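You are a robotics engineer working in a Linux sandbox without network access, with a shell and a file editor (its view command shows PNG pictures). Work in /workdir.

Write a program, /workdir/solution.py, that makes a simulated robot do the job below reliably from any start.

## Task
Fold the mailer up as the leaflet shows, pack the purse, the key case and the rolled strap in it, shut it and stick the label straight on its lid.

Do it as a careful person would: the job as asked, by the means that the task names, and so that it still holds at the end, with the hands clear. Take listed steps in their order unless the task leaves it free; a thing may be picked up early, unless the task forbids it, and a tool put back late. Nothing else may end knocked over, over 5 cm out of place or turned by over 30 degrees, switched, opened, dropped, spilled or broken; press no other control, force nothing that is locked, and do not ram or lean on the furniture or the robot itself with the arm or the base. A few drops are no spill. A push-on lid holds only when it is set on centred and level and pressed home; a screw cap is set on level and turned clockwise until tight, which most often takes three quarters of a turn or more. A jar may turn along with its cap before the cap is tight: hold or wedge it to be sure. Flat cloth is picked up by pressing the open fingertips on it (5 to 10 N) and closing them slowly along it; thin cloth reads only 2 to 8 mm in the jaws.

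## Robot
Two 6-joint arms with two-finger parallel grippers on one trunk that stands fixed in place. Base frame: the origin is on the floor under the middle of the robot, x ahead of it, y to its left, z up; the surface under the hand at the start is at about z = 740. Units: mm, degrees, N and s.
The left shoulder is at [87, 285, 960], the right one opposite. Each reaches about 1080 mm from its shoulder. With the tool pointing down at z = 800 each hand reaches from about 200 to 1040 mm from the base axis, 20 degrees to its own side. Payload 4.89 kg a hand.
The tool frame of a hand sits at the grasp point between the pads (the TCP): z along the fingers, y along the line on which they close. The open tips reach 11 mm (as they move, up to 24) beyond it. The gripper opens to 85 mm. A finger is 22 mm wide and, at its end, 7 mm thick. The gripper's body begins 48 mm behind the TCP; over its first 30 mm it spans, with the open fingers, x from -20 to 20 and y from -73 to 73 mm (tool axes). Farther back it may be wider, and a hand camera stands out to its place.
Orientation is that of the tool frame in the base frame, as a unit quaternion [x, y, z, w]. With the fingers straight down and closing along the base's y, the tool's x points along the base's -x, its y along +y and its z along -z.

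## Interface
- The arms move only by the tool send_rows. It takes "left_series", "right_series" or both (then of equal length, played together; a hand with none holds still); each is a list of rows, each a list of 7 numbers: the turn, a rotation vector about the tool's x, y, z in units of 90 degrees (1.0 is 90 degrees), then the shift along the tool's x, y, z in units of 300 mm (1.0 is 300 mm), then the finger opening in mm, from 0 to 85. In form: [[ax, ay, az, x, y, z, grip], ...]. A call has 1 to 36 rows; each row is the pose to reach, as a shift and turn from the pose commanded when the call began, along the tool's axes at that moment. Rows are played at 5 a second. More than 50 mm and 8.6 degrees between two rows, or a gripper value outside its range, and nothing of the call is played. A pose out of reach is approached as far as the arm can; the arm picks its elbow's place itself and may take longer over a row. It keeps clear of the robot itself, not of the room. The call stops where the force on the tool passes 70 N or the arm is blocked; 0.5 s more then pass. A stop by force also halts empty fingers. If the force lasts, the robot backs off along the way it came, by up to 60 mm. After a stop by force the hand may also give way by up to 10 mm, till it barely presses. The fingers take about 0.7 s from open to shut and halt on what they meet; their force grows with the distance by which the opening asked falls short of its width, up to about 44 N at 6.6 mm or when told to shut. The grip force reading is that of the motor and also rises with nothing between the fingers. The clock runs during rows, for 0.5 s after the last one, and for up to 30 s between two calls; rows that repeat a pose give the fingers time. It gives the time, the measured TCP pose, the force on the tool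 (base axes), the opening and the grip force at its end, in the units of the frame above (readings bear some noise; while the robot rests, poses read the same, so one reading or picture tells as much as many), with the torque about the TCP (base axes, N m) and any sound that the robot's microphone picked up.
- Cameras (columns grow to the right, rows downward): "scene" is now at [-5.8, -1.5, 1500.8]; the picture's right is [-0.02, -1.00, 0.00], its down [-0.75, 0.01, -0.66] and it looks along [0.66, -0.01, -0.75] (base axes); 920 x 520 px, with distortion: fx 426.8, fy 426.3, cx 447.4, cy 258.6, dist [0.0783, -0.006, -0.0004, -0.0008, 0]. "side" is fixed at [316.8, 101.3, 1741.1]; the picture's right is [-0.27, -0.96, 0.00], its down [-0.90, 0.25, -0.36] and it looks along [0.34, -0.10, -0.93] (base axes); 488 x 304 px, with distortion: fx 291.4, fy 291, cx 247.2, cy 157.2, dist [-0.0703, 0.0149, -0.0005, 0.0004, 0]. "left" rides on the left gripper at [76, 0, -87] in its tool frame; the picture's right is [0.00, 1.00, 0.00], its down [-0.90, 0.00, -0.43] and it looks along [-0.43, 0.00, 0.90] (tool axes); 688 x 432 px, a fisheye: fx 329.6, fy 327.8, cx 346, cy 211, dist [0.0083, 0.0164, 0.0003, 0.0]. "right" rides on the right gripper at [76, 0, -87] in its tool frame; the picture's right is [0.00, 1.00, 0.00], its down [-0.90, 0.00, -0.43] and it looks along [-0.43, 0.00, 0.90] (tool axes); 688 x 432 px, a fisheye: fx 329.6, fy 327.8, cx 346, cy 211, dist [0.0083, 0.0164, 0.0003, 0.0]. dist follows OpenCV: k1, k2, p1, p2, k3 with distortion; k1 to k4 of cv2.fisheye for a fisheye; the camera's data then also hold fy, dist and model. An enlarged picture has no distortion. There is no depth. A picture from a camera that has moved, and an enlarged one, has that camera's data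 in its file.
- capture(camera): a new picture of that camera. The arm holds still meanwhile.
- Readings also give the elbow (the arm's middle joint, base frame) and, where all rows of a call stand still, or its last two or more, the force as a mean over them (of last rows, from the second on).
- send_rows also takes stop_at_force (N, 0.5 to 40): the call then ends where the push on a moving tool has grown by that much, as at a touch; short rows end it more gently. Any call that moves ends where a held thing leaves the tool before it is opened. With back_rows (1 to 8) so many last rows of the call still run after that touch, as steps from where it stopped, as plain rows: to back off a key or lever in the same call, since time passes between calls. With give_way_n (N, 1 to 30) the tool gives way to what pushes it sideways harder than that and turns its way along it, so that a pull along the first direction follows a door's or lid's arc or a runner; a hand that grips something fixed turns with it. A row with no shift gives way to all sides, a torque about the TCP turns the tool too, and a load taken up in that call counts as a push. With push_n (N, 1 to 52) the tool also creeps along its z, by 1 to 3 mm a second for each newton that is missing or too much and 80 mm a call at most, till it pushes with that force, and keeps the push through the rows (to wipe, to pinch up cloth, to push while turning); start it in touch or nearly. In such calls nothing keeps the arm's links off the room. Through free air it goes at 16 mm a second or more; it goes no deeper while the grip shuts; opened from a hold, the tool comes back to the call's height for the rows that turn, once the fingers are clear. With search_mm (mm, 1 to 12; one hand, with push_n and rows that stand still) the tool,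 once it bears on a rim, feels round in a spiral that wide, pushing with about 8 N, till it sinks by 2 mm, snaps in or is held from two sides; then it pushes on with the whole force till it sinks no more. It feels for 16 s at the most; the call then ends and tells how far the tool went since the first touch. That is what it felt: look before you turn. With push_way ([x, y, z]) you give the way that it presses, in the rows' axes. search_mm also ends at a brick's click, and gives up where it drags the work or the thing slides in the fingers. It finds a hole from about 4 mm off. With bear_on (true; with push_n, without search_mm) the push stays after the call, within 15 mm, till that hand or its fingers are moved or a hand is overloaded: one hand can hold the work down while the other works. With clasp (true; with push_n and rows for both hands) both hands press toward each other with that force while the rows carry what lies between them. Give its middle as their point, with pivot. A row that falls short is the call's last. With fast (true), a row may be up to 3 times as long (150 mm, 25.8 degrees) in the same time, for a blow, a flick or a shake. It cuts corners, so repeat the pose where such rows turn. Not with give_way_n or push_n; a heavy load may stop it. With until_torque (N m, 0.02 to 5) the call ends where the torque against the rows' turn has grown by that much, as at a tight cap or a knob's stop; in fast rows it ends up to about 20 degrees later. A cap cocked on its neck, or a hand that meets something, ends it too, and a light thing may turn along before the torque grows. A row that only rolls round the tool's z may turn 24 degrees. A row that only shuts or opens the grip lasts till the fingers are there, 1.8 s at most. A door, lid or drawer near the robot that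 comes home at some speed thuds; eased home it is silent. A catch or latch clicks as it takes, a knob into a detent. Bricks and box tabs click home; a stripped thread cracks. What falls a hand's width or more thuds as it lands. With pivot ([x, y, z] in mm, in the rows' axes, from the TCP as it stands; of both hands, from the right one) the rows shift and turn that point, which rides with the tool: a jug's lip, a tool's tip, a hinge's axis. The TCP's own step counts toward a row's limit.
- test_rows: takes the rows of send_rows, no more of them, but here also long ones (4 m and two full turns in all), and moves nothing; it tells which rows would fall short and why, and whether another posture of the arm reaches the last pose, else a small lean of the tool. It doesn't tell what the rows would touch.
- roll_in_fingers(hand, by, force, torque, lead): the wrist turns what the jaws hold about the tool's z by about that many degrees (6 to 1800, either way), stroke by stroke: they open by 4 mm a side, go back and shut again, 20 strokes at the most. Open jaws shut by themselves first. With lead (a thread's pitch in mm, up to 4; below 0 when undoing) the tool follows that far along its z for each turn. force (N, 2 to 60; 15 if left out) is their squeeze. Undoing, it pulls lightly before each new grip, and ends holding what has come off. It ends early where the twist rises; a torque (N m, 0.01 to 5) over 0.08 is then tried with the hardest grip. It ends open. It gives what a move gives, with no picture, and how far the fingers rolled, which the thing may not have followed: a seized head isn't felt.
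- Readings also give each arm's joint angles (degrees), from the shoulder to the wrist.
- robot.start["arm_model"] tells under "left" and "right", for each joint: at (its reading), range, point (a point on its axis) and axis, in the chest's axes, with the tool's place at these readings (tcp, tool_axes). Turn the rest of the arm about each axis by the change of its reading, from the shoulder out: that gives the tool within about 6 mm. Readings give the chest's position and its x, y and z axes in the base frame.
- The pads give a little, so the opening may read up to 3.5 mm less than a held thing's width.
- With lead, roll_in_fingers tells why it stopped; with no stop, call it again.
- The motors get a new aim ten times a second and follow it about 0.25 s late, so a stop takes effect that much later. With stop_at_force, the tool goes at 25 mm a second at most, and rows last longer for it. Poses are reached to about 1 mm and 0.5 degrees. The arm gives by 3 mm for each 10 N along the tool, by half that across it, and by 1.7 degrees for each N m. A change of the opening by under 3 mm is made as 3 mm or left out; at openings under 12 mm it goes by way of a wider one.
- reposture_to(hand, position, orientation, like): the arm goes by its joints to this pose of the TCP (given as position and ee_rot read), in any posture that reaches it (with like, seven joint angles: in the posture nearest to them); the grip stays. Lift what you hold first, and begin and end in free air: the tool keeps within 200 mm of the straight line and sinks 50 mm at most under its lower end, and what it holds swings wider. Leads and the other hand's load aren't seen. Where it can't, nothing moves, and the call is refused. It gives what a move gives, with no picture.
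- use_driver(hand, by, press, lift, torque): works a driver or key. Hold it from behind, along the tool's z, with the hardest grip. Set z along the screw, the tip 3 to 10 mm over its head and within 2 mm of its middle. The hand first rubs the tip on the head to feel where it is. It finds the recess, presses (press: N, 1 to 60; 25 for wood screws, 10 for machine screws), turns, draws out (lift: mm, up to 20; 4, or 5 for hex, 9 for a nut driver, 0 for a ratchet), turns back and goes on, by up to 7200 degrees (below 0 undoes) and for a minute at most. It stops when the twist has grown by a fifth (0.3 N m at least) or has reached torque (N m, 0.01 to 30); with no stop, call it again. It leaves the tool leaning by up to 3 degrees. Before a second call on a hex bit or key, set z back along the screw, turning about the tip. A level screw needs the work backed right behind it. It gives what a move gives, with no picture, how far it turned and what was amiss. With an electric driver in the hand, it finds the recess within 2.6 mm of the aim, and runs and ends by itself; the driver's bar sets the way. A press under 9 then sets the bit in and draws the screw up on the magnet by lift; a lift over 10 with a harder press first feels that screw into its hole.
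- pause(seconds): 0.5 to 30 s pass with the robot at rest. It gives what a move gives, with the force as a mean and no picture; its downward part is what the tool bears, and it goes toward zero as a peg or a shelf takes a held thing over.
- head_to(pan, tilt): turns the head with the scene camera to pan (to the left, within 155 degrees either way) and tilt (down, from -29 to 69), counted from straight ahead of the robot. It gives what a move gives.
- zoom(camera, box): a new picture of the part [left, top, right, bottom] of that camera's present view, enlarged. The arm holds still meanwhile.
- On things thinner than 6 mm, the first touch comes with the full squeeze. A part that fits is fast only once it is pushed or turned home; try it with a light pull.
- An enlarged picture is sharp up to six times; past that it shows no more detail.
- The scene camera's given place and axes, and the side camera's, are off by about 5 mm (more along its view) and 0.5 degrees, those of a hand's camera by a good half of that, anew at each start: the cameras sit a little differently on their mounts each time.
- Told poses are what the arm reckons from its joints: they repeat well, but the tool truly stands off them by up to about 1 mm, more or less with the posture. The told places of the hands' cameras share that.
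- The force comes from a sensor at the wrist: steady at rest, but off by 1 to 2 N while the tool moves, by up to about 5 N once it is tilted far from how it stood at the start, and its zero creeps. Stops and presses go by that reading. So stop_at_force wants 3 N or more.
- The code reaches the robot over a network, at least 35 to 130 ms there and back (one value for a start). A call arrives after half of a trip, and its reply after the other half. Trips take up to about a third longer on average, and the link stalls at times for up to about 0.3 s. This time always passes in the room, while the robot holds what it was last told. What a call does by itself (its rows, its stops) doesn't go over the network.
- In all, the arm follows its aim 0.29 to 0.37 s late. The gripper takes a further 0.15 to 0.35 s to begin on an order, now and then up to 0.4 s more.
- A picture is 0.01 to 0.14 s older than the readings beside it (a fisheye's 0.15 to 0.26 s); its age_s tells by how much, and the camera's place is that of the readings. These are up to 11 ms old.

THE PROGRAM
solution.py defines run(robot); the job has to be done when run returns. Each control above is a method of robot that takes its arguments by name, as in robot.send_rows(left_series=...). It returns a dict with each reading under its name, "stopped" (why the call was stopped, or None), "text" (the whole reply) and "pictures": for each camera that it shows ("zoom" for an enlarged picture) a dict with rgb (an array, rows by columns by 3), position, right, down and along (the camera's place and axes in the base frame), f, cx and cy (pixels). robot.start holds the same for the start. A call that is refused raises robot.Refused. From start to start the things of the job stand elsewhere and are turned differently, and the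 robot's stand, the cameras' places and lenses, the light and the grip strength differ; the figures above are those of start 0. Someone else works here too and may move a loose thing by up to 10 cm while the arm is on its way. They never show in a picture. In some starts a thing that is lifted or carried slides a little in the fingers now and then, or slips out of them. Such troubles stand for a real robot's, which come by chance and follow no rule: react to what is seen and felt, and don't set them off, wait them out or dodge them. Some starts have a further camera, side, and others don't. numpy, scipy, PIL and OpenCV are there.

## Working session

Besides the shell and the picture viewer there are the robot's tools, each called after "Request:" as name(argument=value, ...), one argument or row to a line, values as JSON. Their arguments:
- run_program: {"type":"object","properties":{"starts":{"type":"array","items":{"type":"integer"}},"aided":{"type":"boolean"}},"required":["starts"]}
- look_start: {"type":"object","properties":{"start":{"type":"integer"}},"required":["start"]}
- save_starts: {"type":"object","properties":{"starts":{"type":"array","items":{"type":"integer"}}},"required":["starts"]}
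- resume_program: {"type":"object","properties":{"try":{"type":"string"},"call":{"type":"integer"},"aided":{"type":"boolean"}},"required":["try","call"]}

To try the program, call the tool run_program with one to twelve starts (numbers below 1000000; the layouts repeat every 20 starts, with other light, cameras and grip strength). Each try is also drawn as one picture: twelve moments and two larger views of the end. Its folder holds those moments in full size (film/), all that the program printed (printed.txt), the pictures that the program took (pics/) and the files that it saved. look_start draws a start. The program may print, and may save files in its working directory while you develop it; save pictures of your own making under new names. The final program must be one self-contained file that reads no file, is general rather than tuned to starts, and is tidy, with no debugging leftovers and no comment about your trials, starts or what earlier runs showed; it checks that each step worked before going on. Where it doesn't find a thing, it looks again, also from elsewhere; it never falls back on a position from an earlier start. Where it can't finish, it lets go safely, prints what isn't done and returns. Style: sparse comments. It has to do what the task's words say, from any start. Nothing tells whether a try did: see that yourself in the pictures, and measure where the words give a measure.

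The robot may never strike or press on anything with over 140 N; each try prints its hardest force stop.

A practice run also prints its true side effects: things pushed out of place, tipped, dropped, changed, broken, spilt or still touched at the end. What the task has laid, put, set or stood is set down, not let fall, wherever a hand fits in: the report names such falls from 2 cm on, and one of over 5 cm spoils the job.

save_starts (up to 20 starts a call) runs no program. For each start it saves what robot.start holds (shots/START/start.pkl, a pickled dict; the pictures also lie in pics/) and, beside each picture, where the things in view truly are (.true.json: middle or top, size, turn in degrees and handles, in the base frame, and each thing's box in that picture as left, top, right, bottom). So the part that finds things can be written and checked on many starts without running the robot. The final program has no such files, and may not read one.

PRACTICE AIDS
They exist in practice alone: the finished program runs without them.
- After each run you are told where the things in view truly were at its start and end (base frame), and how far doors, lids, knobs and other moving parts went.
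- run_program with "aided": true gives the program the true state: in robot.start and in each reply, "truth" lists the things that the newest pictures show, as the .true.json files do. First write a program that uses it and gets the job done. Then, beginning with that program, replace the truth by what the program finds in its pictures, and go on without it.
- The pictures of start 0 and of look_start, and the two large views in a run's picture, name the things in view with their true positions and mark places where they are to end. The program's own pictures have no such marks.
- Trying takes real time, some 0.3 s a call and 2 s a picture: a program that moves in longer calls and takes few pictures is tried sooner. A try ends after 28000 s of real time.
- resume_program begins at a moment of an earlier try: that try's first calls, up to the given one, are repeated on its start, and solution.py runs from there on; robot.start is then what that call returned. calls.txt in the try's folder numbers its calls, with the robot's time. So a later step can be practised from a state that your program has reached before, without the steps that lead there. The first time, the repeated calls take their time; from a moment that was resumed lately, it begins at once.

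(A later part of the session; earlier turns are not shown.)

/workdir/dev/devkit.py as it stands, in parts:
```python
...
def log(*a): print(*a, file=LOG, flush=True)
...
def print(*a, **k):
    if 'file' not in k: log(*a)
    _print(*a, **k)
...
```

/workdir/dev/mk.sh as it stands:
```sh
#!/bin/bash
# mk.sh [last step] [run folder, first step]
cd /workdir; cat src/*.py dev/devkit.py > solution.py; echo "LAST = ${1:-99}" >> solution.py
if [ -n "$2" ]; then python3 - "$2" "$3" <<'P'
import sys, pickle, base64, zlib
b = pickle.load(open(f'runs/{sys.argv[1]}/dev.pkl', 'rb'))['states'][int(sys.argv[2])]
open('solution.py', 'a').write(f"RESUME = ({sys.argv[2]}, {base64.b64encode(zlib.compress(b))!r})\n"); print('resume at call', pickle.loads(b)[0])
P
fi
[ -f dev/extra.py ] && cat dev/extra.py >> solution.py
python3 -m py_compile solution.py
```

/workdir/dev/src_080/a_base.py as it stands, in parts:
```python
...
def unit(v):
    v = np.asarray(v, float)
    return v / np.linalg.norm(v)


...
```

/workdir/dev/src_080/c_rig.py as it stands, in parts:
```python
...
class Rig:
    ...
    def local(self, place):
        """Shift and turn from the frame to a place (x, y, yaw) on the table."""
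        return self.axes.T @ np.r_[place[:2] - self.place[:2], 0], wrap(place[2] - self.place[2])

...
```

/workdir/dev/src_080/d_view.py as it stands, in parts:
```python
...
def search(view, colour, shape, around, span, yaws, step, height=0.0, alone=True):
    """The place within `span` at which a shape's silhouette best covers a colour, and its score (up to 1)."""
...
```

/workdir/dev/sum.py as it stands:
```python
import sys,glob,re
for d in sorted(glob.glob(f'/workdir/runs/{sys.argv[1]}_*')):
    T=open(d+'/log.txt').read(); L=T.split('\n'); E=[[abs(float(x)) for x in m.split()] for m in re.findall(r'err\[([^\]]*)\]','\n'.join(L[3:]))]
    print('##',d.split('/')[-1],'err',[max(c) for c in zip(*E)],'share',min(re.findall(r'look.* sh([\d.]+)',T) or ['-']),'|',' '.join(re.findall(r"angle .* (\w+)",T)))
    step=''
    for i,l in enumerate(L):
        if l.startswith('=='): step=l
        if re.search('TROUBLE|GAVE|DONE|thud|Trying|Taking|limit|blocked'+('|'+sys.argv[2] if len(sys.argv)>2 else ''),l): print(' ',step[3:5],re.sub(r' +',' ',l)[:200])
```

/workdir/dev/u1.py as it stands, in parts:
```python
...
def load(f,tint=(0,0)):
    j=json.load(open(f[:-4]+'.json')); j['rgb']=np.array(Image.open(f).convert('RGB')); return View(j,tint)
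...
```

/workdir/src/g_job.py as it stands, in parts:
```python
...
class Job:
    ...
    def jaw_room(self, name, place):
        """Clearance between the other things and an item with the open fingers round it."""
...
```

Request:
run_program(
  starts=[11018,31007,64002,75003,86005,97006,108009,119016],
  aided=true,
)

```text
start 11018: the program ran to its end; ended at 613 s after 249 calls; force stops 0; side effects: none; picture: runs/081_start11018/film.png
truly, at the start (base frame, mm): mailer middle [597.0, 71.0, 741.0], turned -84.0 degrees; purse middle [822.0, 329.0, 758.0], turned 74.0 degrees; mailer inside top [601.0, 71.0, 743.0], turned -84.0 degrees; key case middle [743.0, 361.0, 758.0], turned 63.0 degrees; rolled strap middle [665.0, 393.0, 759.0], turned -112.0 degrees; label middle [627.0, -300.0, 815.0], turned -91.0 degrees; mailer right inner wall middle [616.0, -110.0, 741.0], turned to 0.0 degrees (shut 90.0, open 0.0); mailer right wall top middle [613.0, -80.0, 741.0], turned to 0.0 degrees (shut 90.0, open 0.0); mailer right outer wall middle [610.0, -49.0, 741.0], turned to -0.0 degrees (shut 90.0, open 0.0); mailer right back ear middle [688.0, -33.0, 741.0], turned to 0.0 degrees (shut 90.0, open 0.0); mailer right front ear middle [529.0, -50.0, 741.0], turned to -0.0 degrees (shut 90.0, open 0.0); mailer left inner wall middle [577.0, 252.0, 741.0], turned to 0.0 degrees (shut 90.0, open 0.0); label feeder middle [687.0, -302.0, 777.0], turned -91.0 degrees; order board middle [743.0, 361.0, 744.0], turned 68.0 degrees; mailer left wall top middle [581.0, 222.0, 741.0], turned to 0.0 degrees (shut 90.0, open 0.0); mailer right lid wing middle [769.0, -13.0, 741.0], turned to 0.0 degrees (shut 90.0, open 0.0)
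truly, at the end (base frame, mm): mailer middle [500.0, 7.0, 741.0], turned -91.0 degrees; purse middle [485.0, 46.0, 752.0], turned -1.0 degrees; mailer inside top [504.0, 7.0, 743.0], turned -91.0 degrees; key case middle [532.0, 7.0, 752.0], turned 89.0 degrees; rolled strap middle [481.0, -29.0, 753.0], turned -113.0 degrees; label middle [500.0, -14.0, 796.0], turned -91.0 degrees; label feeder middle [687.0, -302.0, 777.0], turned -91.0 degrees; order board middle [743.0, 361.0, 744.0], turned 68.0 degrees; mailer left wall top middle [501.0, 97.0, 796.0], turned to 92.8 degrees (shut 90.0, open 0.0); mailer right wall top middle [498.0, -83.0, 796.0], turned to 91.9 degrees (shut 90.0, open 0.0); flannel middle [796.0, 595.0, 761.0], its own corners [[817.0, 584.0, 741.0], [721.0, 617.0, 741.0], [852.0, 522.0, 769.0], [926.0, 538.0, 745.0]], 25% lying open; mailer left outer wall middle [501.0, 100.0, 769.0], turned to 89.5 degrees (shut 90.0, open 0.0); mailer left back ear middle [531.0, 96.0, 767.0], turned to 89.5 degrees (shut 90.0, open 0.0); mailer left inner wall middle [501.0, 93.0, 769.0], turned to 86.5 degrees (shut 90.0, open 0.0); mailer left lid wing middle [501.0, 87.0, 774.0], turned to 94.5 degrees (shut 90.0, open 0.0)
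truly, parts that move: mailer right inner wall turns from 90 (shut) to 0 (open) degrees: 0 at the start, -0.1 to 110.1 on the way, 87.3 at the end; mailer right wall top turns from 90 (shut) to 0 (open) degrees: 0 at the start, 0 to 93.7 on the way, 91.9 at the end; mailer right outer wall turns from 90 (shut) to 0 (open) degrees: -0 at the start, -0 to 90.4 on the way, 89.5 at the end; mailer right back ear turns from 90 (shut) to 0 (open) degrees: 0 at the start, -27.9 to 89.8 on the way, 89.5 at the end; mailer right front ear turns from 90 (shut) to 0 (open) degrees: -0 at the start, -24 to 89.8 on the way, 89.5 at the end; mailer left inner wall turns from 90 (shut) to 0 (open) degrees: 0 at the start, 0 to 106.2 on the way, 86.5 at the end; mailer left wall top turns from 90 (shut) to 0 (open) degrees: 0 at the start, -0.7 to 94.3 on the way, 92.8 at the end; mailer right lid wing turns from 90 (shut) to 0 (open) degrees: 0 at the start, 0 to 163.8 on the way, 94.9 at the end

start 31007: the program ran to its end; ended at 601 s after 252 calls; force stops 0; side effects: none; picture: runs/081_start31007/film.png
truly, at the start (base frame, mm): mailer middle [651.0, 22.0, 741.0], turned -88.0 degrees; purse middle [669.0, 380.0, 758.0], turned -87.0 degrees; mailer inside top [655.0, 22.0, 743.0], turned -88.0 degrees; key case middle [754.0, 376.0, 758.0], turned -98.0 degrees; rolled strap middle [839.0, 372.0, 759.0], turned 87.0 degrees; label middle [688.0, -280.0, 815.0], turned -76.0 degrees; mailer right front ear middle [575.0, -93.0, 741.0], turned to -0.0 degrees (shut 90.0, open 0.0); mailer right inner wall middle [657.0, -160.0, 741.0], turned to 0.0 degrees (shut 90.0, open 0.0); mailer right wall top middle [656.0, -129.0, 741.0], turned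 to 0.0 degrees (shut 90.0, open 0.0); mailer right outer wall middle [655.0, -99.0, 741.0], turned to -0.0 degrees (shut 90.0, open 0.0); mailer front wall middle [570.0, 20.0, 741.0], turned to 0.0 degrees (shut 90.0, open 0.0); label feeder middle [746.0, -265.0, 777.0], turned -76.0 degrees; mailer right back ear middle [735.0, -89.0, 741.0], turned to 0.0 degrees (shut 90.0, open 0.0); mailer back wall middle [733.0, 25.0, 741.0], turned to -0.0 degrees (shut 90.0, open 0.0); mailer left front ear middle [568.0, 133.0, 741.0], turned to -0.0 degrees (shut 90.0, open 0.0); mailer right lid wing middle [817.0, -75.0, 741.0], turned to 0.0 degrees (shut 90.0, open 0.0)
truly, at the end (base frame, mm): mailer middle [549.0, 8.0, 741.0], turned -90.0 degrees; purse middle [533.0, 47.0, 752.0], turned 0.0 degrees; mailer inside top [553.0, 8.0, 743.0], turned -90.0 degrees; key case middle [581.0, 8.0, 752.0], turned -90.0 degrees; rolled strap middle [534.0, -27.0, 753.0], turned 87.0 degrees; label middle [549.0, -13.0, 796.0], turned -90.0 degrees; label feeder middle [746.0, -265.0, 777.0], turned -76.0 degrees; order board middle [754.0, 376.0, 744.0], turned -93.0 degrees; mailer left wall top middle [549.0, 98.0, 796.0], turned to 93.3 degrees (shut 90.0, open 0.0); mailer right wall top middle [550.0, -83.0, 796.0], turned to 92.9 degrees (shut 90.0, open 0.0); mailer left outer wall middle [549.0, 101.0, 769.0], turned to 89.5 degrees (shut 90.0, open 0.0); mailer left front ear middle [518.0, 98.0, 768.0], turned to 89.5 degrees (shut 90.0, open 0.0); mailer left inner wall middle [549.0, 94.0, 769.0], turned to 86.0 degrees (shut 90.0, open 0.0); mailer left back ear middle [579.0, 98.0, 767.0], turned to 89.5 degrees (shut 90.0, open 0.0); mailer left lid wing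 middle [550.0, 88.0, 774.0], turned to 93.7 degrees (shut 90.0, open 0.0)
truly, parts that move: mailer right front ear turns from 90 (shut) to 0 (open) degrees: -0 at the start, -18.1 to 90.9 on the way, 89.5 at the end; mailer right inner wall turns from 90 (shut) to 0 (open) degrees: 0 at the start, 0 to 106.4 on the way, 86.3 at the end; mailer right wall top turns from 90 (shut) to 0 (open) degrees: 0 at the start, 0 to 94.5 on the way, 92.9 at the end; mailer right outer wall turns from 90 (shut) to 0 (open) degrees: -0 at the start, -0 to 90.5 on the way, 89.5 at the end; mailer front wall turns from 90 (shut) to 0 (open) degrees: 0 at the start, 0 to 142.7 on the way, 89.4 at the end; mailer right back ear turns from 90 (shut) to 0 (open) degrees: 0 at the start, -28 to 90.4 on the way, 89.5 at the end; mailer back wall turns from 90 (shut) to 0 (open) degrees: -0 at the start, -0 to 148.2 on the way, 91 at the end; mailer left front ear turns from 90 (shut) to 0 (open) degrees: -0 at the start, -18.1 to 90 on the way, 89.5 at the end

start 64002: the program ran to its end; ended at 637 s after 274 calls; force stops 0; side effects: none; picture: runs/081_start64002/film.png
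truly, at the start (base frame, mm): mailer middle [637.0, -108.0, 741.0], turned -124.0 degrees; purse middle [776.0, 301.0, 758.0], turned 106.0 degrees; mailer inside top [641.0, -111.0, 743.0], turned -124.0 degrees; key case middle [693.0, 287.0, 758.0], turned 95.0 degrees; rolled strap middle [609.0, 272.0, 759.0], turned -80.0 degrees; label middle [649.0, -373.0, 815.0], turned -119.0 degrees; mailer right back ear middle [640.0, -247.0, 741.0], turned to 0.0 degrees (shut 90.0, open 0.0); mailer right lid wing middle [714.0, -284.0, 741.0], turned to 0.0 degrees (shut 90.0, open 0.0); mailer back wall middle [705.0, -154.0, 741.0], turned to -0.0 degrees (shut 90.0, open 0.0); mailer lid middle [771.0, -199.0, 741.0], turned to -0.0 degrees (shut 90.0, open 0.0); label feeder middle [702.0, -402.0, 777.0], turned -119.0 degrees; order board middle [693.0, 287.0, 744.0], turned 100.0 degrees; mailer right outer wall middle [569.0, -209.0, 741.0], turned to -0.0 degrees (shut 90.0, open 0.0); mailer right wall top middle [552.0, -234.0, 741.0], turned to 0.0 degrees (shut 90.0, open 0.0); mailer tuck flap middle [834.0, -242.0, 741.0], turned to -0.0 degrees (shut 90.0, open 0.0); mailer right inner wall middle [535.0, -259.0, 741.0], turned to 0.0 degrees (shut 90.0, open 0.0)
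truly, at the end (base frame, mm): mailer middle [554.0, 7.0, 741.0], turned -90.0 degrees; purse middle [538.0, 45.0, 752.0], turned 180.0 degrees; mailer inside top [558.0, 7.0, 743.0], turned -90.0 degrees; key case middle [588.0, 6.0, 752.0], turned 90.0 degrees; rolled strap middle [536.0, -27.0, 753.0], turned -80.0 degrees; label middle [554.0, -14.0, 796.0], turned -90.0 degrees; label feeder middle [702.0, -402.0, 777.0], turned -119.0 degrees; order board middle [693.0, 287.0, 744.0], turned 100.0 degrees; mailer left wall top middle [554.0, 98.0, 796.0], turned to 93.1 degrees (shut 90.0, open 0.0); mailer right wall top middle [553.0, -83.0, 797.0], turned to 81.6 degrees (shut 90.0, open 0.0); mailer left outer wall middle [554.0, 101.0, 769.0], turned to 89.5 degrees (shut 90.0, open 0.0); mailer left front ear middle [524.0, 98.0, 768.0], turned to 89.5 degrees (shut 90.0, open 0.0); flannel middle [846.0, 495.0, 761.0], its own corners [[867.0, 484.0, 741.0], [771.0, 517.0, 741.0], [902.0, 422.0, 769.0], [976.0, 438.0, 745.0]], 25% lying open; mailer left inner wall middle [554.0, 94.0, 769.0], turned to 86.2 degrees (shut 90.0, open 0.0); mailer left back ear middle [584.0, 97.0, 767.0], turned to 89.5 degrees (shut 90.0, open 0.0); mailer left lid wing middle [555.0, 88.0, 774.0], turned to 94.3 degrees (shut 90.0, open 0.0)
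truly, parts that move: mailer right back ear turns from 90 (shut) to 0 (open) degrees: 0 at the start, -28.3 to 90 on the way, 89.5 at the end; mailer right lid wing turns from 90 (shut) to 0 (open) degrees: 0 at the start, 0 to 165.7 on the way, 95.8 at the end; mailer back wall turns from 90 (shut) to 0 (open) degrees: -0 at the start, -0 to 148.3 on the way, 91 at the end; mailer lid turns from 90 (shut) to 0 (open) degrees: -0 at the start, -4.4 to 91.5 on the way, 91.5 at the end; mailer right outer wall turns from 90 (shut) to 0 (open) degrees: -0 at the start, -0 to 90.4 on the way, 89.5 at the end; mailer right wall top turns from 90 (shut) to 0 (open) degrees: 0 at the start, 0 to 83 on the way, 81.6 at the end; mailer tuck flap turns from 90 (shut) to 0 (open) degrees: -0 at the start, -0 to 119.1 on the way, 88 at the end; mailer right inner wall turns from 90 (shut) to 0 (open) degrees: 0 at the start, 0 to 110.6 on the way, 97.6 at the end
Trying to roll in the right side: the tabs haven't clicked home

start 75003: the program ran to its end; ended at 622 s after 253 calls; force stops 0; side effects: none; picture: runs/081_start75003/film.png
truly, at the start (base frame, mm): mailer middle [564.0, -8.0, 741.0], turned -98.0 degrees; purse middle [680.0, 301.0, 758.0], turned 100.0 degrees; mailer inside top [567.0, -8.0, 743.0], turned -98.0 degrees; key case middle [595.0, 295.0, 758.0], turned 89.0 degrees; rolled strap middle [510.0, 288.0, 759.0], turned -86.0 degrees; label middle [642.0, -376.0, 815.0], turned -70.0 degrees; order board middle [595.0, 295.0, 744.0], turned 94.0 degrees; mailer right outer wall middle [547.0, -128.0, 741.0], turned to -0.0 degrees (shut 90.0, open 0.0); mailer right wall top middle [543.0, -158.0, 741.0], turned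 to 0.0 degrees (shut 90.0, open 0.0); mailer right inner wall middle [539.0, -188.0, 741.0], turned to 0.0 degrees (shut 90.0, open 0.0); mailer right front ear middle [469.0, -110.0, 741.0], turned to -0.0 degrees (shut 90.0, open 0.0); mailer right back ear middle [628.0, -131.0, 741.0], turned to 0.0 degrees (shut 90.0, open 0.0); mailer left inner wall middle [588.0, 173.0, 741.0], turned to 0.0 degrees (shut 90.0, open 0.0); mailer front wall middle [483.0, 3.0, 741.0], turned to 0.0 degrees (shut 90.0, open 0.0); mailer back wall middle [644.0, -19.0, 741.0], turned to -0.0 degrees (shut 90.0, open 0.0); mailer left wall top middle [584.0, 143.0, 741.0], turned to 0.0 degrees (shut 90.0, open 0.0)
truly, at the end (base frame, mm): mailer middle [505.0, 7.0, 741.0], turned -90.0 degrees; purse middle [490.0, 47.0, 752.0], turned 180.0 degrees; mailer inside top [509.0, 7.0, 743.0], turned -90.0 degrees; key case middle [540.0, 7.0, 752.0], turned 90.0 degrees; rolled strap middle [489.0, -26.0, 753.0], turned -86.0 degrees; label middle [506.0, -13.0, 796.0], turned -90.0 degrees; label feeder middle [698.0, -356.0, 777.0], turned -70.0 degrees; order board middle [595.0, 295.0, 744.0], turned 94.0 degrees; flannel middle [796.0, 495.0, 761.0], its own corners [[817.0, 484.0, 741.0], [721.0, 517.0, 741.0], [852.0, 422.0, 769.0], [926.0, 438.0, 745.0]], 25% lying open; mailer left wall top middle [506.0, 97.0, 797.0], turned to 88.2 degrees (shut 90.0, open 0.0); mailer right wall top middle [505.0, -83.0, 796.0], turned to 92.9 degrees (shut 90.0, open 0.0); mailer left outer wall middle [506.0, 101.0, 769.0], turned to 89.5 degrees (shut 90.0, open 0.0); mailer left back ear middle [536.0, 97.0, 767.0], turned to 89.5 degrees (shut 90.0, open 0.0); mailer left inner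 wall middle [506.0, 93.0, 770.0], turned to 91.0 degrees (shut 90.0, open 0.0); mailer left lid wing middle [506.0, 87.0, 774.0], turned to 94.6 degrees (shut 90.0, open 0.0); mailer left front ear middle [475.0, 97.0, 768.0], turned to 89.5 degrees (shut 90.0, open 0.0)
truly, parts that move: mailer right outer wall turns from 90 (shut) to 0 (open) degrees: -0 at the start, -0 to 90.5 on the way, 89.5 at the end; mailer right wall top turns from 90 (shut) to 0 (open) degrees: 0 at the start, 0 to 94.6 on the way, 92.9 at the end; mailer right inner wall turns from 90 (shut) to 0 (open) degrees: 0 at the start, 0 to 110.4 on the way, 86.3 at the end; mailer right front ear turns from 90 (shut) to 0 (open) degrees: -0 at the start, -21.6 to 91.9 on the way, 89.5 at the end; mailer right back ear turns from 90 (shut) to 0 (open) degrees: 0 at the start, -30.1 to 91 on the way, 89.5 at the end; mailer left inner wall turns from 90 (shut) to 0 (open) degrees: 0 at the start, 0 to 107.5 on the way, 91 at the end; mailer front wall turns from 90 (shut) to 0 (open) degrees: 0 at the start, 0 to 144 on the way, 89.4 at the end; mailer back wall turns from 90 (shut) to 0 (open) degrees: -0 at the start, -0 to 148.7 on the way, 91 at the end

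start 86005: the program ran to its end; ended at 609 s after 259 calls; force stops 0; side effects: none; picture: runs/081_start86005/film.png
truly, at the start (base frame, mm): mailer middle [550.0, 15.0, 741.0], turned -70.0 degrees; purse middle [561.0, 341.0, 758.0], turned 11.0 degrees; mailer inside top [554.0, 16.0, 743.0], turned -70.0 degrees; key case middle [555.0, 426.0, 758.0], turned 0.0 degrees; rolled strap middle [548.0, 511.0, 759.0], turned -175.0 degrees; label middle [607.0, -271.0, 815.0], turned -106.0 degrees; mailer right front ear middle [513.0, -119.0, 741.0], turned to -0.0 degrees (shut 90.0, open 0.0); mailer right outer wall middle [591.0, -99.0, 741.0], turned to -0.0 degrees (shut 90.0, open 0.0); mailer right wall top middle [601.0, -128.0, 741.0], turned to 0.0 degrees (shut 90.0, open 0.0); mailer right inner wall middle [612.0, -157.0, 741.0], turned to 0.0 degrees (shut 90.0, open 0.0); order board middle [555.0, 426.0, 744.0], turned 5.0 degrees; mailer right back ear middle [664.0, -65.0, 741.0], turned to 0.0 degrees (shut 90.0, open 0.0); mailer front wall middle [474.0, -13.0, 741.0], turned to 0.0 degrees (shut 90.0, open 0.0); label feeder middle [664.0, -287.0, 777.0], turned -106.0 degrees; mailer back wall middle [627.0, 42.0, 741.0], turned to -0.0 degrees (shut 90.0, open 0.0); mailer right lid wing middle [737.0, -26.0, 741.0], turned to 0.0 degrees (shut 90.0, open 0.0)
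truly, at the end (base frame, mm): mailer middle [498.0, 7.0, 741.0], turned -89.0 degrees; purse middle [480.0, 45.0, 752.0], turned 1.0 degrees; mailer inside top [502.0, 7.0, 743.0], turned -89.0 degrees; key case middle [533.0, 7.0, 752.0], turned -90.0 degrees; rolled strap middle [483.0, -29.0, 753.0], turned -175.0 degrees; label middle [498.0, -13.0, 796.0], turned -90.0 degrees; order board middle [555.0, 426.0, 744.0], turned 5.0 degrees; label feeder middle [664.0, -287.0, 777.0], turned -106.0 degrees; mailer left wall top middle [497.0, 97.0, 796.0], turned to 92.8 degrees (shut 90.0, open 0.0); mailer right wall top middle [499.0, -83.0, 796.0], turned to 91.8 degrees (shut 90.0, open 0.0); flannel middle [796.0, 595.0, 761.0], its own corners [[817.0, 584.0, 741.0], [721.0, 617.0, 741.0], [852.0, 522.0, 769.0], [926.0, 538.0, 745.0]], 25% lying open; mailer left outer wall middle [497.0, 101.0, 769.0], turned to 89.5 degrees (shut 90.0, open 0.0); mailer left back ear middle [527.0, 97.0, 767.0], turned to 89.5 degrees (shut 90.0, open 0.0); mailer left inner wall middle [497.0, 93.0, 769.0], turned to 86.4 degrees (shut 90.0, open 0.0); mailer left lid wing middle [498.0, 88.0, 774.0], turned to 93.8 degrees (shut 90.0, open 0.0)
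truly, parts that move: mailer right front ear turns from 90 (shut) to 0 (open) degrees: -0 at the start, -20.8 to 89.8 on the way, 89.5 at the end; mailer right outer wall turns from 90 (shut) to 0 (open) degrees: -0 at the start, -0 to 90.4 on the way, 89.5 at the end; mailer right wall top turns from 90 (shut) to 0 (open) degrees: 0 at the start, 0 to 93.2 on the way, 91.8 at the end; mailer right inner wall turns from 90 (shut) to 0 (open) degrees: 0 at the start, -0.1 to 110.5 on the way, 87.4 at the end; mailer right back ear turns from 90 (shut) to 0 (open) degrees: 0 at the start, -31.2 to 89.9 on the way, 89.5 at the end; mailer front wall turns from 90 (shut) to 0 (open) degrees: 0 at the start, 0 to 143.7 on the way, 89.4 at the end; mailer back wall turns from 90 (shut) to 0 (open) degrees: -0 at the start, -0 to 149 on the way, 91 at the end; mailer right lid wing turns from 90 (shut) to 0 (open) degrees: 0 at the start, 0 to 163.5 on the way, 94.5 at the end

start 97006: the program ran to its end; ended at 613 s after 251 calls; force stops 0; side effects: none; picture: runs/081_start97006/film.png
truly, at the start (base frame, mm): mailer middle [594.0, 2.0, 741.0], turned -100.0 degrees; purse middle [576.0, 299.0, 758.0], turned -83.0 degrees; mailer inside top [598.0, 2.0, 743.0], turned -100.0 degrees; key case middle [661.0, 301.0, 758.0], turned -94.0 degrees; rolled strap middle [746.0, 303.0, 759.0], turned 91.0 degrees; label middle [705.0, -266.0, 815.0], turned -110.0 degrees; mailer right inner wall middle [563.0, -177.0, 741.0], turned to 0.0 degrees (shut 90.0, open 0.0); mailer right wall top middle [569.0, -147.0, 741.0], turned to 0.0 degrees (shut 90.0, open 0.0); order board middle [661.0, 301.0, 744.0], turned -89.0 degrees; mailer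 right outer wall middle [574.0, -117.0, 741.0], turned to -0.0 degrees (shut 90.0, open 0.0); mailer right back ear middle [654.0, -123.0, 741.0], turned to 0.0 degrees (shut 90.0, open 0.0); flannel middle [846.0, 545.0, 761.0], its own corners [[867.0, 534.0, 741.0], [771.0, 567.0, 741.0], [902.0, 472.0, 769.0], [976.0, 488.0, 745.0]], 25% lying open; label feeder middle [762.0, -286.0, 777.0], turned -110.0 degrees; mailer right front ear middle [496.0, -96.0, 741.0], turned to -0.0 degrees (shut 90.0, open 0.0); mailer right lid wing middle [737.0, -125.0, 741.0], turned to 0.0 degrees (shut 90.0, open 0.0); mailer back wall middle [674.0, -11.0, 741.0], turned to -0.0 degrees (shut 90.0, open 0.0)
truly, at the end (base frame, mm): mailer middle [548.0, 6.0, 741.0], turned -90.0 degrees; purse middle [530.0, 46.0, 752.0], turned 0.0 degrees; mailer inside top [552.0, 6.0, 743.0], turned -90.0 degrees; key case middle [581.0, 6.0, 752.0], turned -90.0 degrees; rolled strap middle [533.0, -29.0, 753.0], turned 91.0 degrees; label middle [548.0, -13.0, 796.0], turned -90.0 degrees; order board middle [661.0, 301.0, 744.0], turned -89.0 degrees; label feeder middle [762.0, -286.0, 777.0], turned -110.0 degrees; mailer left wall top middle [548.0, 97.0, 796.0], turned to 92.9 degrees (shut 90.0, open 0.0); mailer right wall top middle [548.0, -84.0, 796.0], turned to 91.7 degrees (shut 90.0, open 0.0); mailer left outer wall middle [548.0, 100.0, 769.0], turned to 89.5 degrees (shut 90.0, open 0.0); mailer left front ear middle [517.0, 97.0, 768.0], turned to 89.5 degrees (shut 90.0, open 0.0); mailer left inner wall middle [548.0, 93.0, 769.0], turned to 86.4 degrees (shut 90.0, open 0.0); mailer left back ear middle [578.0, 97.0, 767.0], turned to 89.5 degrees (shut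 90.0, open 0.0); mailer left lid wing middle [549.0, 87.0, 774.0], turned to 94.8 degrees (shut 90.0, open 0.0)
truly, parts that move: mailer right inner wall turns from 90 (shut) to 0 (open) degrees: 0 at the start, 0 to 110.7 on the way, 87.5 at the end; mailer right wall top turns from 90 (shut) to 0 (open) degrees: 0 at the start, 0 to 93.2 on the way, 91.7 at the end; mailer right outer wall turns from 90 (shut) to 0 (open) degrees: -0 at the start, -0 to 90.4 on the way, 89.5 at the end; mailer right back ear turns from 90 (shut) to 0 (open) degrees: 0 at the start, -27.8 to 90 on the way, 89.5 at the end; mailer right front ear turns from 90 (shut) to 0 (open) degrees: -0 at the start, -19.1 to 90 on the way, 89.5 at the end; mailer right lid wing turns from 90 (shut) to 0 (open) degrees: 0 at the start, 0 to 163.2 on the way, 94.5 at the end; mailer back wall turns from 90 (shut) to 0 (open) degrees: -0 at the start, -0 to 147.7 on the way, 91 at the end; mailer left inner wall turns from 90 (shut) to 0 (open) degrees: 0 at the start, 0 to 109.9 on the way, 86.4 at the end

start 108009: the program ran to its end; ended at 634 s after 248 calls; force stops 0; side effects: none; picture: runs/081_start108009/film.png
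truly, at the start (base frame, mm): mailer middle [579.0, 62.0, 741.0], turned -82.0 degrees; purse middle [606.0, 460.0, 758.0], turned -103.0 degrees; mailer inside top [583.0, 63.0, 743.0], turned -82.0 degrees; key case middle [687.0, 433.0, 758.0], turned -114.0 degrees; rolled strap middle [768.0, 406.0, 759.0], turned 71.0 degrees; label middle [588.0, -226.0, 815.0], turned -96.0 degrees; order board middle [687.0, 433.0, 744.0], turned -109.0 degrees; mailer left inner wall middle [553.0, 243.0, 741.0], turned to 0.0 degrees (shut 90.0, open 0.0); mailer left wall top middle [557.0, 213.0, 741.0], turned to 0.0 degrees (shut 90.0, open 0.0); mailer right wall top middle [601.0, -88.0, 741.0], turned to 0.0 degrees (shut 90.0, open 0.0); mailer right front ear middle [516.0, -62.0, 741.0], turned to -0.0 degrees (shut 90.0, open 0.0); mailer right inner wall middle [605.0, -118.0, 741.0], turned to 0.0 degrees (shut 90.0, open 0.0); mailer right outer wall middle [596.0, -57.0, 741.0], turned to -0.0 degrees (shut 90.0, open 0.0); mailer left back ear middle [642.0, 186.0, 741.0], turned to 0.0 degrees (shut 90.0, open 0.0); label feeder middle [648.0, -233.0, 777.0], turned -96.0 degrees; mailer left outer wall middle [562.0, 182.0, 741.0], turned to -0.0 degrees (shut 90.0, open 0.0)
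truly, at the end (base frame, mm): mailer middle [499.0, 27.0, 741.0], turned -90.0 degrees; purse middle [483.0, 68.0, 752.0], turned -180.0 degrees; mailer inside top [503.0, 27.0, 743.0], turned -90.0 degrees; key case middle [532.0, 27.0, 752.0], turned -90.0 degrees; rolled strap middle [481.0, -7.0, 753.0], turned 79.0 degrees; label middle [499.0, 7.0, 796.0], turned -90.0 degrees; order board middle [687.0, 433.0, 744.0], turned -109.0 degrees; label feeder middle [648.0, -233.0, 777.0], turned -96.0 degrees; mailer left wall top middle [499.0, 117.0, 797.0], turned to 90.3 degrees (shut 90.0, open 0.0); mailer left outer wall middle [499.0, 120.0, 769.0], turned to 89.5 degrees (shut 90.0, open 0.0); mailer left back ear middle [529.0, 117.0, 767.0], turned to 89.5 degrees (shut 90.0, open 0.0); mailer left inner wall middle [499.0, 113.0, 769.0], turned to 89.0 degrees (shut 90.0, open 0.0); mailer left lid wing middle [500.0, 107.0, 774.0], turned to 93.5 degrees (shut 90.0, open 0.0); mailer left front ear middle [468.0, 117.0, 768.0], turned to 89.5 degrees (shut 90.0, open 0.0)
truly, parts that move: mailer left inner wall turns from 90 (shut) to 0 (open) degrees: 0 at the start, 0 to 111.3 on the way, 89 at the end; mailer left wall top turns from 90 (shut) to 0 (open) degrees: 0 at the start, -0.7 to 90.8 on the way, 90.3 at the end; mailer right wall top turns from 90 (shut) to 0 (open) degrees: 0 at the start, 0 to 94.8 on the way, 93.3 at the end; mailer right front ear turns from 90 (shut) to 0 (open) degrees: -0 at the start, -22.6 to 90 on the way, 89.5 at the end; mailer right inner wall turns from 90 (shut) to 0 (open) degrees: 0 at the start, 0 to 108.2 on the way, 86 at the end; mailer right outer wall turns from 90 (shut) to 0 (open) degrees: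 -0 at the start, -0 to 90.4 on the way, 89.5 at the end; mailer left back ear turns from 90 (shut) to 0 (open) degrees: 0 at the start, -36.6 to 90 on the way, 89.5 at the end; mailer left outer wall turns from 90 (shut) to 0 (open) degrees: -0 at the start, -0 to 90.5 on the way, 89.5 at the end

start 119016: the program ran to its end; ended at 624 s after 269 calls; force stops 0; side effects: none; picture: runs/081_start119016/film.png
truly, at the start (base frame, mm): mailer middle [500.0, -76.0, 741.0], turned -103.0 degrees; purse middle [466.0, 251.0, 758.0], turned -67.0 degrees; mailer inside top [504.0, -77.0, 743.0], turned -103.0 degrees; key case middle [547.0, 275.0, 758.0], turned -78.0 degrees; rolled strap middle [628.0, 300.0, 759.0], turned 107.0 degrees; label middle [593.0, -388.0, 815.0], turned -91.0 degrees; label feeder middle [653.0, -389.0, 777.0], turned -91.0 degrees; mailer right lid wing middle [635.0, -212.0, 741.0], turned to 0.0 degrees (shut 90.0, open 0.0); mailer right back ear middle [552.0, -205.0, 741.0], turned to 0.0 degrees (shut 90.0, open 0.0); order board middle [547.0, 275.0, 744.0], turned -73.0 degrees; mailer right inner wall middle [458.0, -253.0, 741.0], turned to 0.0 degrees (shut 90.0, open 0.0); mailer right wall top middle [465.0, -223.0, 741.0], turned to 0.0 degrees (shut 90.0, open 0.0); mailer right outer wall middle [472.0, -193.0, 741.0], turned to -0.0 degrees (shut 90.0, open 0.0); mailer lid middle [657.0, -113.0, 741.0], turned to -0.0 degrees (shut 90.0, open 0.0); mailer back wall middle [580.0, -94.0, 741.0], turned to -0.0 degrees (shut 90.0, open 0.0); mailer tuck flap middle [732.0, -130.0, 741.0], turned to -0.0 degrees (shut 90.0, open 0.0)
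truly, at the end (base frame, mm): mailer middle [495.0, 9.0, 741.0], turned -89.0 degrees; purse middle [479.0, 48.0, 752.0], turned 0.0 degrees; mailer inside top [499.0, 9.0, 743.0], turned -89.0 degrees; key case middle [530.0, 10.0, 752.0], turned -89.0 degrees; rolled strap middle [481.0, -28.0, 753.0], turned 102.0 degrees; label middle [494.0, -11.0, 796.0], turned -90.0 degrees; label feeder middle [653.0, -389.0, 777.0], turned -91.0 degrees; order board middle [547.0, 275.0, 744.0], turned -73.0 degrees; flannel middle [746.0, 495.0, 761.0], its own corners [[767.0, 484.0, 741.0], [671.0, 517.0, 741.0], [802.0, 422.0, 769.0], [876.0, 438.0, 745.0]], 25% lying open; mailer left wall top middle [494.0, 99.0, 796.0], turned to 93.4 degrees (shut 90.0, open 0.0); mailer right wall top middle [495.0, -81.0, 797.0], turned to 90.2 degrees (shut 90.0, open 0.0); mailer left outer wall middle [494.0, 103.0, 769.0], turned to 89.5 degrees (shut 90.0, open 0.0); mailer left back ear middle [524.0, 100.0, 767.0], turned to 89.5 degrees (shut 90.0, open 0.0); mailer left inner wall middle [494.0, 96.0, 769.0], turned to 85.8 degrees (shut 90.0, open 0.0); mailer left lid wing middle [495.0, 90.0, 774.0], turned to 94.7 degrees (shut 90.0, open 0.0)
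truly, parts that move: mailer right lid wing turns from 90 (shut) to 0 (open) degrees: 0 at the start, 0 to 164 on the way, 94.7 at the end; mailer right back ear turns from 90 (shut) to 0 (open) degrees: 0 at the start, -34.5 to 90 on the way, 89.5 at the end; mailer right inner wall turns from 90 (shut) to 0 (open) degrees: 0 at the start, 0 to 107.5 on the way, 89.1 at the end; mailer right wall top turns from 90 (shut) to 0 (open) degrees: 0 at the start, 0 to 91.6 on the way, 90.2 at the end; mailer right outer wall turns from 90 (shut) to 0 (open) degrees: -0 at the start, -0 to 90.4 on the way, 89.5 at the end; mailer lid turns from 90 (shut) to 0 (open) degrees: -0 at the start, -4 to 91.5 on the way, 91.5 at the end; mailer back wall turns from 90 (shut) to 0 (open) degrees: -0 at the start, -0 to 149.7 on the way, 91 at the end; mailer tuck flap turns from 90 (shut) to 0 (open) degrees: -0 at the start, -0 to 113.8 on the way, 88 at the end
Trying to pack the rolled strap: the rolled strap isn't between the fingers
```

```bash
cd /workdir; python3 dev/sum.py 081 | cut -c1-150; for r in 081_start64002 080_start42008 081_start86005; do echo $r; sed -n '/== 11/,/== 12/p' runs/$r/log.txt | cut -c1-200; grep roll_in runs/$r/moves.txt | cut -c1-100 | head -14; done; sed -n '/== 16/,/== 17/p' runs/081_start119016/log.txt | cut -c1-150
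```

```text
## 081_start108009 err [2.1, 1.6, 0.7] share 0.47 | 86 82 86 84 86 44 94 96 87
  22 DONE 632.8
## 081_start11018 err [0.9, 2.1, 0.7] share 0.49 | 86 82 86 86 86 44 94 96 90
  22 DONE 612.4
## 081_start119016 err [1.6, 1.7, 0.6] share 0.52 | 86 84 86 84 86 42 94 96 90
  16 Trying to pack the rolled strap: the rolled strap isn't between the fingers
  22 DONE 622.9
## 081_start31007 err [1.2, 1.4, 0.6] share 0.56 | 86 84 86 86 86 42 94 96 90
  22 DONE 600.4
## 081_start64002 err [0.8, 2.2, 0.6] share 0.55 | 86 82 86 84 86 42 98 96 90
  11 Trying to roll in the right side: the tabs haven't clicked home
  22 DONE 636.2
## 081_start75003 err [1.1, 1.5, 0.6] share 0.53 | 86 84 86 84 86 42 94 96 90
  22 DONE 620.7
## 081_start86005 err [1.1, 1.3, 0.7] share 0.51 | 86 82 86 84 86 42 94 96 90
  22 DONE 608.5
## 081_start97006 err [1.5, 2.3, 0.7] share 0.55 | 86 82 86 86 86 42 94 96 90
  22 DONE 612.0
081_start64002
== 11 roll in the right side call 99 t261
Trying to roll in the right side: the tabs haven't clicked home
  look#112 find_all [513.8 -31.7 -89.9] err[0.7 1.8 0.1] sh0.71 f~89 b~84 l~37 r~38  | rbe=90 riw=105 row=90 rwt=74
  look#119 hold [513.8 -31.7 -89.9] err[0.7 1.8 0.1] sh0.68 f~89 b~84 l~37 r~38  | bw=84 fw=90 lbe=86 lfe=85 low=37
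    #124 > heard: click, click
  look#129 roll_in [516.3 -30.7 -89.4] err[0.7 1.3 0.6] sh0.63 b~89 l~37  | bw=88 fw=90 lbe=86 lfe=85 low=37 rfe=90
== 12 roll in the left side call 129 t325
#100 t267 roll_in:1023 R[80. -5. 56.]F[ 0.  -1.1  4.1]w55.6
#101 t270 roll_in:1024 R[93. -3. 23.]F[-3.8 -1.1  7.6]w19.9
#102 t273 roll_in:1026 R[90. -3. 31.]F[ 0.6 -0.1 -1.8]w9.2
#103 t276 roll_in:1028 R[90. -2.  7.]F[1.6 0.6 8.5]w9.2
#104 t278 roll_in:1029 R[90. -4. 81.]F[-0.6 -0.3  0.5]w24.0
#121 t305 roll_in:1023 R[80. -7. 55.]F[-0.4 -0.6  2.2]w54.8
#122 t308 roll_in:1024 R[94. -5. 20.]F[-3.9 -0.4  2. ]w18.0
#123 t311 roll_in:1026 R[90. -5. 31.]F[-3.3 -0.9  1. ]w9.6
#124 t314 roll_in:1028 R[89. -4.  8.]F[-1.1 -1.  13.2]w9.2
#125 t316 roll_in:1029 R[91. -5. 80.]F[-1.  -0.2  0.2]w24.0
#126 t317 roll_in:1031 R[87. -2. 60.]F[-1.3 -0.5  1.7]w0.0
#127 t324 roll_in:1032 R[86. -2. 58.]F[-0.4 -1.8 18.8]w0.0
#128 t325 roll_in:1033 R[200. -81. 129.]F[-0.8  0.   1.1]w0.0
#136 t345 roll_in:1023 L[-79.  -6.  56.]F[-0.3 -1.1  2.1]w55.6
080_start42008
== 11 roll in the right side call 100 t256
Trying to roll in the right side: the tabs haven't clicked home
  look#113 find_all [614.1 -32.3 -90.5] err[0.3 1.1 0.5] sh0.71 f~89 b~85 l~38 r~38  | rbe=89 rfe=90 riw=102 row=90 rwt=77
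  look#120 hold [614.  -32.4 -90.4] err[0.4 1.  0.6] sh0.70 f~89 b~85 l~38 r~40  | bw=84 fw=90 lbe=86 lfe=85 low=37
    #125 > heard: click, click
  look#130 roll_in [615.  -32.2 -90.2] err[ 1.2  1.  -0.2] sh0.63 b~89 l~37  | bw=88 fw=90 lbe=86 lfe=85 low=37 rfe=90
== 12 roll in the left side call 130 t322
#101 t262 roll_in:1018 R[79. -5. 57.]F[-0.2 -0.8  2.3]w55.8
#102 t266 roll_in:1019 R[90. -2. 26.]F[-9.5 -0.5 13.5]w22.8
#103 t270 roll_in:1021 R[90. -3. 32.]F[ 0.2 -0.6 -0.3]w9.2
#104 t272 roll_in:1023 R[90. -1.  9.]F[ 0.8 -0.2  8.8]w9.2
#105 t275 roll_in:1024 R[90. -3. 81.]F[-0.3 -0.5  0.1]w24.1
#122 t302 roll_in:1018 R[78. -3. 57.]F[ 0.3 -0.3  0.3]w55.1
#123 t305 roll_in:1019 R[94. -2. 22.]F[-1.  -0.  -0.2]w18.0
#124 t308 roll_in:1021 R[89. -2. 33.]F[-0.4 -0.4 -0.5]w9.5
#125 t311 roll_in:1023 R[89. -0. 10.]F[ 1.1 -0.9 10.7]w9.5
#126 t313 roll_in:1024 R[89. -2. 83.]F[-0.1 -1.  -0.1]w24.1
#127 t314 roll_in:1026 R[86.  1. 63.]F[-0.7 -0.5  0.3]w0.0
#128 t321 roll_in:1027 R[85.  2. 57.]F[-1.2 -5.9 19.3]w0.0
#129 t322 roll_in:1028 R[200. -81. 128.]F[-0.3  0.3 -0.2]w0.0
#137 t342 roll_in:1018 L[-79.  -6.  56.]F[-0.8  1.1  2.1]w55.8
081_start86005
== 11 roll in the right side call 108 t270
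    #112 > heard: click, click
  look#117 roll_in [462.1  11.7 -89.3] err[0.3 0.1 0.7] sh0.57 b~88 l~37  | bw=88 fw=90 lbe=86 lfe=85 low=37 rfe=90
== 12 roll in the left side call 117 t296
#109 t276 roll_in:1023 R[80. -4. 56.]F[0.1 0.2 2.6]w55.9
#110 t279 roll_in:1024 R[93. -2. 25.]F[-3.4  0.5 11.8]w19.6
#111 t282 roll_in:1026 R[90. -2. 31.]F[ 0.9  0.7 -3.6]w9.2
#112 t285 roll_in:1028 R[90. -1.  9.]F[ 2.1  0.4 12.5]w9.2
#113 t287 roll_in:1029 R[90. -3. 81.]F[ 0.   0.7 -0.1]w23.9
#114 t288 roll_in:1031 R[86.  1. 61.]F[ 0.6 -0.1  0.6]w0.0
#115 t295 roll_in:1032 R[85.  1. 57.]F[-0.9 -3.3 20.8]w0.0
#116 t296 roll_in:1033 R[201. -81. 129.]F[ 0.1  0.7 -0.3]w0.0
#122 t314 roll_in:1023 L[-80.  -6.  55.]F[-0.1 -0.3  1.3]w55.7
#123 t317 roll_in:1024 L[-89.  -3.  27.]F[11.7 -3.8 15.5]w26.0
#124 t319 roll_in:1026 L[-91.  -3.  30.]F[-0.9 -0.1 -4.5]w9.2
#125 t322 roll_in:1028 L[-90.  -2.   8.]F[-2.6  0.9 11.5]w9.2
#126 t324 roll_in:1029 L[-90.  -3.  80.]F[-0.1 -0.3 -0.8]w23.9
#127 t326 roll_in:1031 L[-87.  -0.  61.]F[-0.3 -0.8  0. ]w0.0
== 16 pack the rolled strap call 160 t388
  sight#163 rolled strap rest9 [-292.6  128.8  -75.7] sh0.65 true [-293.3  128.8   19.  -163.     0. ] from [-297.3  127.8]
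Trying to pack the rolled strap: the rolled strap isn't between the fingers
  look#174 find_all [500.2   6.8 -90. ] err[ 0.2  1.2 -0. ] sh0.80 b~90  | lbe=90 low=90 lwt=94 rwt=90
  sight#180 rolled strap rest9 [-257.5   44.4  -85.8] sh0.65 true [-258.2   44.7   19.  -169.     0. ] from [-261.2   43.7]
  sight#185 rolled strap rest84 [ 25.8 -12.3 -72.4] sh0.82 true [  25.8  -12.2   95.  -169.     0. ] from [ 24.5 -14. ]
    #186 > stopped in row 5 (left hand): the force on the tool changed by as much as was asked; the c
  sight#188 rolled strap rest3 [ 35.5 -16.5 -76.3] sh0.63 true [  34.8  -15.2   13.  -169.     0. ] from [ 35. -17.]
  look#190 pack [500.2   6.7 -90. ] err[0.3 1.2 0. ] sh0.79 b~90  | fw=90 lbe=90 lfe=90 liw=86 low=90 lwt=94
== 17 fold the tuck flap call 190 t430
```

```bash
cd /workdir && cat > dev/u4.py <<'E'
import glob,pickle,re,numpy as np
for d in sorted(glob.glob('/workdir/runs/07[046]_*')+glob.glob('/workdir/runs/08*')):
    try: D=pickle.load(open(d+'/dev.pkl','rb'))
    except Exception: continue
    def last(name,lo,hi):
        v=[L['truth'][name]['now'] for L in D['looks'] if lo<=L['step']<=hi and name in L['truth']]; return v[-1] if v else -1
    if last('mailer back wall',8,10)<0: continue
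    M=[l for l in open(d+'/moves.txt') if 'roll_in' in l]; T=open(d+'/log.txt').read()
    F=[(l.split()[3][0],re.search(r'\]F\[([^\]]*)\]',l).group(1).split()[2],l.split('w')[-1].strip()) for l in M if re.search(r' (\d|1[0-4])\.\]F',l)]
    print(d[14:].ljust(16),'bw7 %.0f bw8 %.1f bw10 %.1f fw %.1f'%(last('mailer back wall',0,7),last('mailer back wall',8,8),last('mailer back wall',9,10),last('mailer front wall',9,10)),'rwt %.0f lwt %.0f'%(last('mailer right wall top',11,22),last('mailer left wall top',12,22)),T.count("clicked home"),' '.join(f'{a}{b}' for a,b,c in F))
E
python3 dev/u4.py
```

```text
070_start1002    bw7 79 bw8 84.1 bw10 83.0 fw 89.7 rwt 93 lwt 93 0 R15.7 L16.3
070_start2006    bw7 78 bw8 85.5 bw10 82.5 fw 89.9 rwt 91 lwt 93 1 R11.2 R10.3 L8.7
070_start3007    bw7 78 bw8 85.5 bw10 83.1 fw 89.9 rwt 91 lwt 93 0 R24.6 L17.5
070_start4009    bw7 78 bw8 85.3 bw10 82.8 fw 89.6 rwt 93 lwt 93 0 R16.2 L9.8
070_start5010    bw7 78 bw8 85.4 bw10 83.2 fw 89.5 rwt 91 lwt 93 0 R21.6 L23.5
070_start6011    bw7 80 bw8 84.1 bw10 82.3 fw 90.0 rwt 87 lwt 93 0 R13.5 L13.9
074_start10017   bw7 77 bw8 85.1 bw10 82.9 fw 89.8 rwt 93 lwt 93 0 R13.1 L12.4
074_start8014    bw7 76 bw8 85.0 bw10 82.5 fw 89.6 rwt 92 lwt 93 0 R16.8 L6.1
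076_start11018   bw7 77 bw8 85.5 bw10 83.1 fw 89.8 rwt 90 lwt 86 0 R10.4 L13.5
076_start12019   bw7 74 bw8 84.3 bw10 82.3 fw 89.8 rwt 92 lwt 93 0 R20.4 L11.2
076_start13000   bw7 82 bw8 85.0 bw10 83.7 fw 89.8 rwt 92 lwt 93 0 R11.7 L22.8
076_start3004    bw7 77 bw8 84.7 bw10 82.3 fw 90.0 rwt 93 lwt 92 0 R9.5 L9.6
076_start7013    bw7 78 bw8 85.8 bw10 83.3 fw 89.9 rwt 92 lwt 91 0 R21.6 L17.4
076_start9015    bw7 78 bw8 85.4 bw10 82.9 fw 89.8 rwt 89 lwt 94 0 R17.8 L11.4
080_start11018   bw7 78 bw8 85.9 bw10 83.3 fw 89.9 rwt 93 lwt 94 0 R23.1 L12.
080_start12019   bw7 77 bw8 84.8 bw10 82.4 fw 89.8 rwt 93 lwt 92 0 R12.7 L5.1
080_start20001   bw7 80 bw8 84.7 bw10 82.9 fw 89.9 rwt 92 lwt 90 0 R22.8 L16.5
080_start42008   bw7 78 bw8 85.7 bw10 82.9 fw 89.9 rwt 88 lwt 88 1 R8.8 R10.7 L10.8
080_start5010    bw7 79 bw8 84.1 bw10 82.7 fw 90.0 rwt 91 lwt 93 0 R19.5 L18.3
080_start53012   bw7 79 bw8 84.2 bw10 82.4 fw 89.8 rwt 92 lwt 92 0 R13.1 L10.
080_start7013    bw7 78 bw8 86.0 bw10 83.5 fw 89.7 rwt 92 lwt 93 0 R20.4 L22.2
081_start108009  bw7 80 bw8 84.2 bw10 83.2 fw 89.8 rwt 93 lwt 90 0 R8.9 L15.5
081_start11018   bw7 78 bw8 85.4 bw10 83.0 fw 89.8 rwt 92 lwt 93 0 R10.3 L10.8
081_start119016  bw7 80 bw8 84.3 bw10 82.6 fw 89.7 rwt 90 lwt 93 0 R11.4 L10.4
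081_start31007   bw7 78 bw8 85.4 bw10 82.5 fw 89.8 rwt 93 lwt 93 0 R5.3 L12.7
081_start64002   bw7 75 bw8 85.0 bw10 82.4 fw 89.9 rwt 82 lwt 93 1 R8.5 R13.2 L11.4
081_start75003   bw7 79 bw8 83.9 bw10 82.6 fw 89.5 rwt 93 lwt 88 0 R20.1 L20.3
081_start86005   bw7 77 bw8 85.3 bw10 82.9 fw 89.9 rwt 92 lwt 93 0 R12.5 L11.5
081_start97006   bw7 77 bw8 84.7 bw10 82.2 fw 89.8 rwt 92 lwt 93 0 R12.3 L11.4
```

```bash
cd /workdir && cat > dev/extra.py <<'E'
_pack = Job.pack
DID = set()
def pack(self, name):
    if name not in DID:
        DID.add(name); rig = self.rig
        at = rig.local(self.places[name])[0]
        if name == 'purse':
            k = rig.local(self.places['key case'])[0]; goal = k + unit(at - k) * 46
        elif name == 'key case':
            k = rig.local(self.places['rolled strap'])[0]; goal = k + unit(at - k) * 46
        else:
            k = rig.local(self.places['board'])[0]; goal = k + [10, 0, 0]
        self.drag(name, goal)
        log('SPOIL', name, at, goal, rig.local(self.places[name]), 'room', self.jaw_room(name, self.places[name]))
    _pack(self, name)
Job.pack = pack
_drag = Job.drag
def drag(self, name, goal):
    a = self.rig.local(self.places[name]); _drag(self, name, goal); log('DRAG', name, a, goal, self.rig.local(self.places[name]), 'room', self.jaw_room(name, self.places[name]))
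Job.drag = drag
E
dev/mk.sh 16
```

```text
(no output)
```

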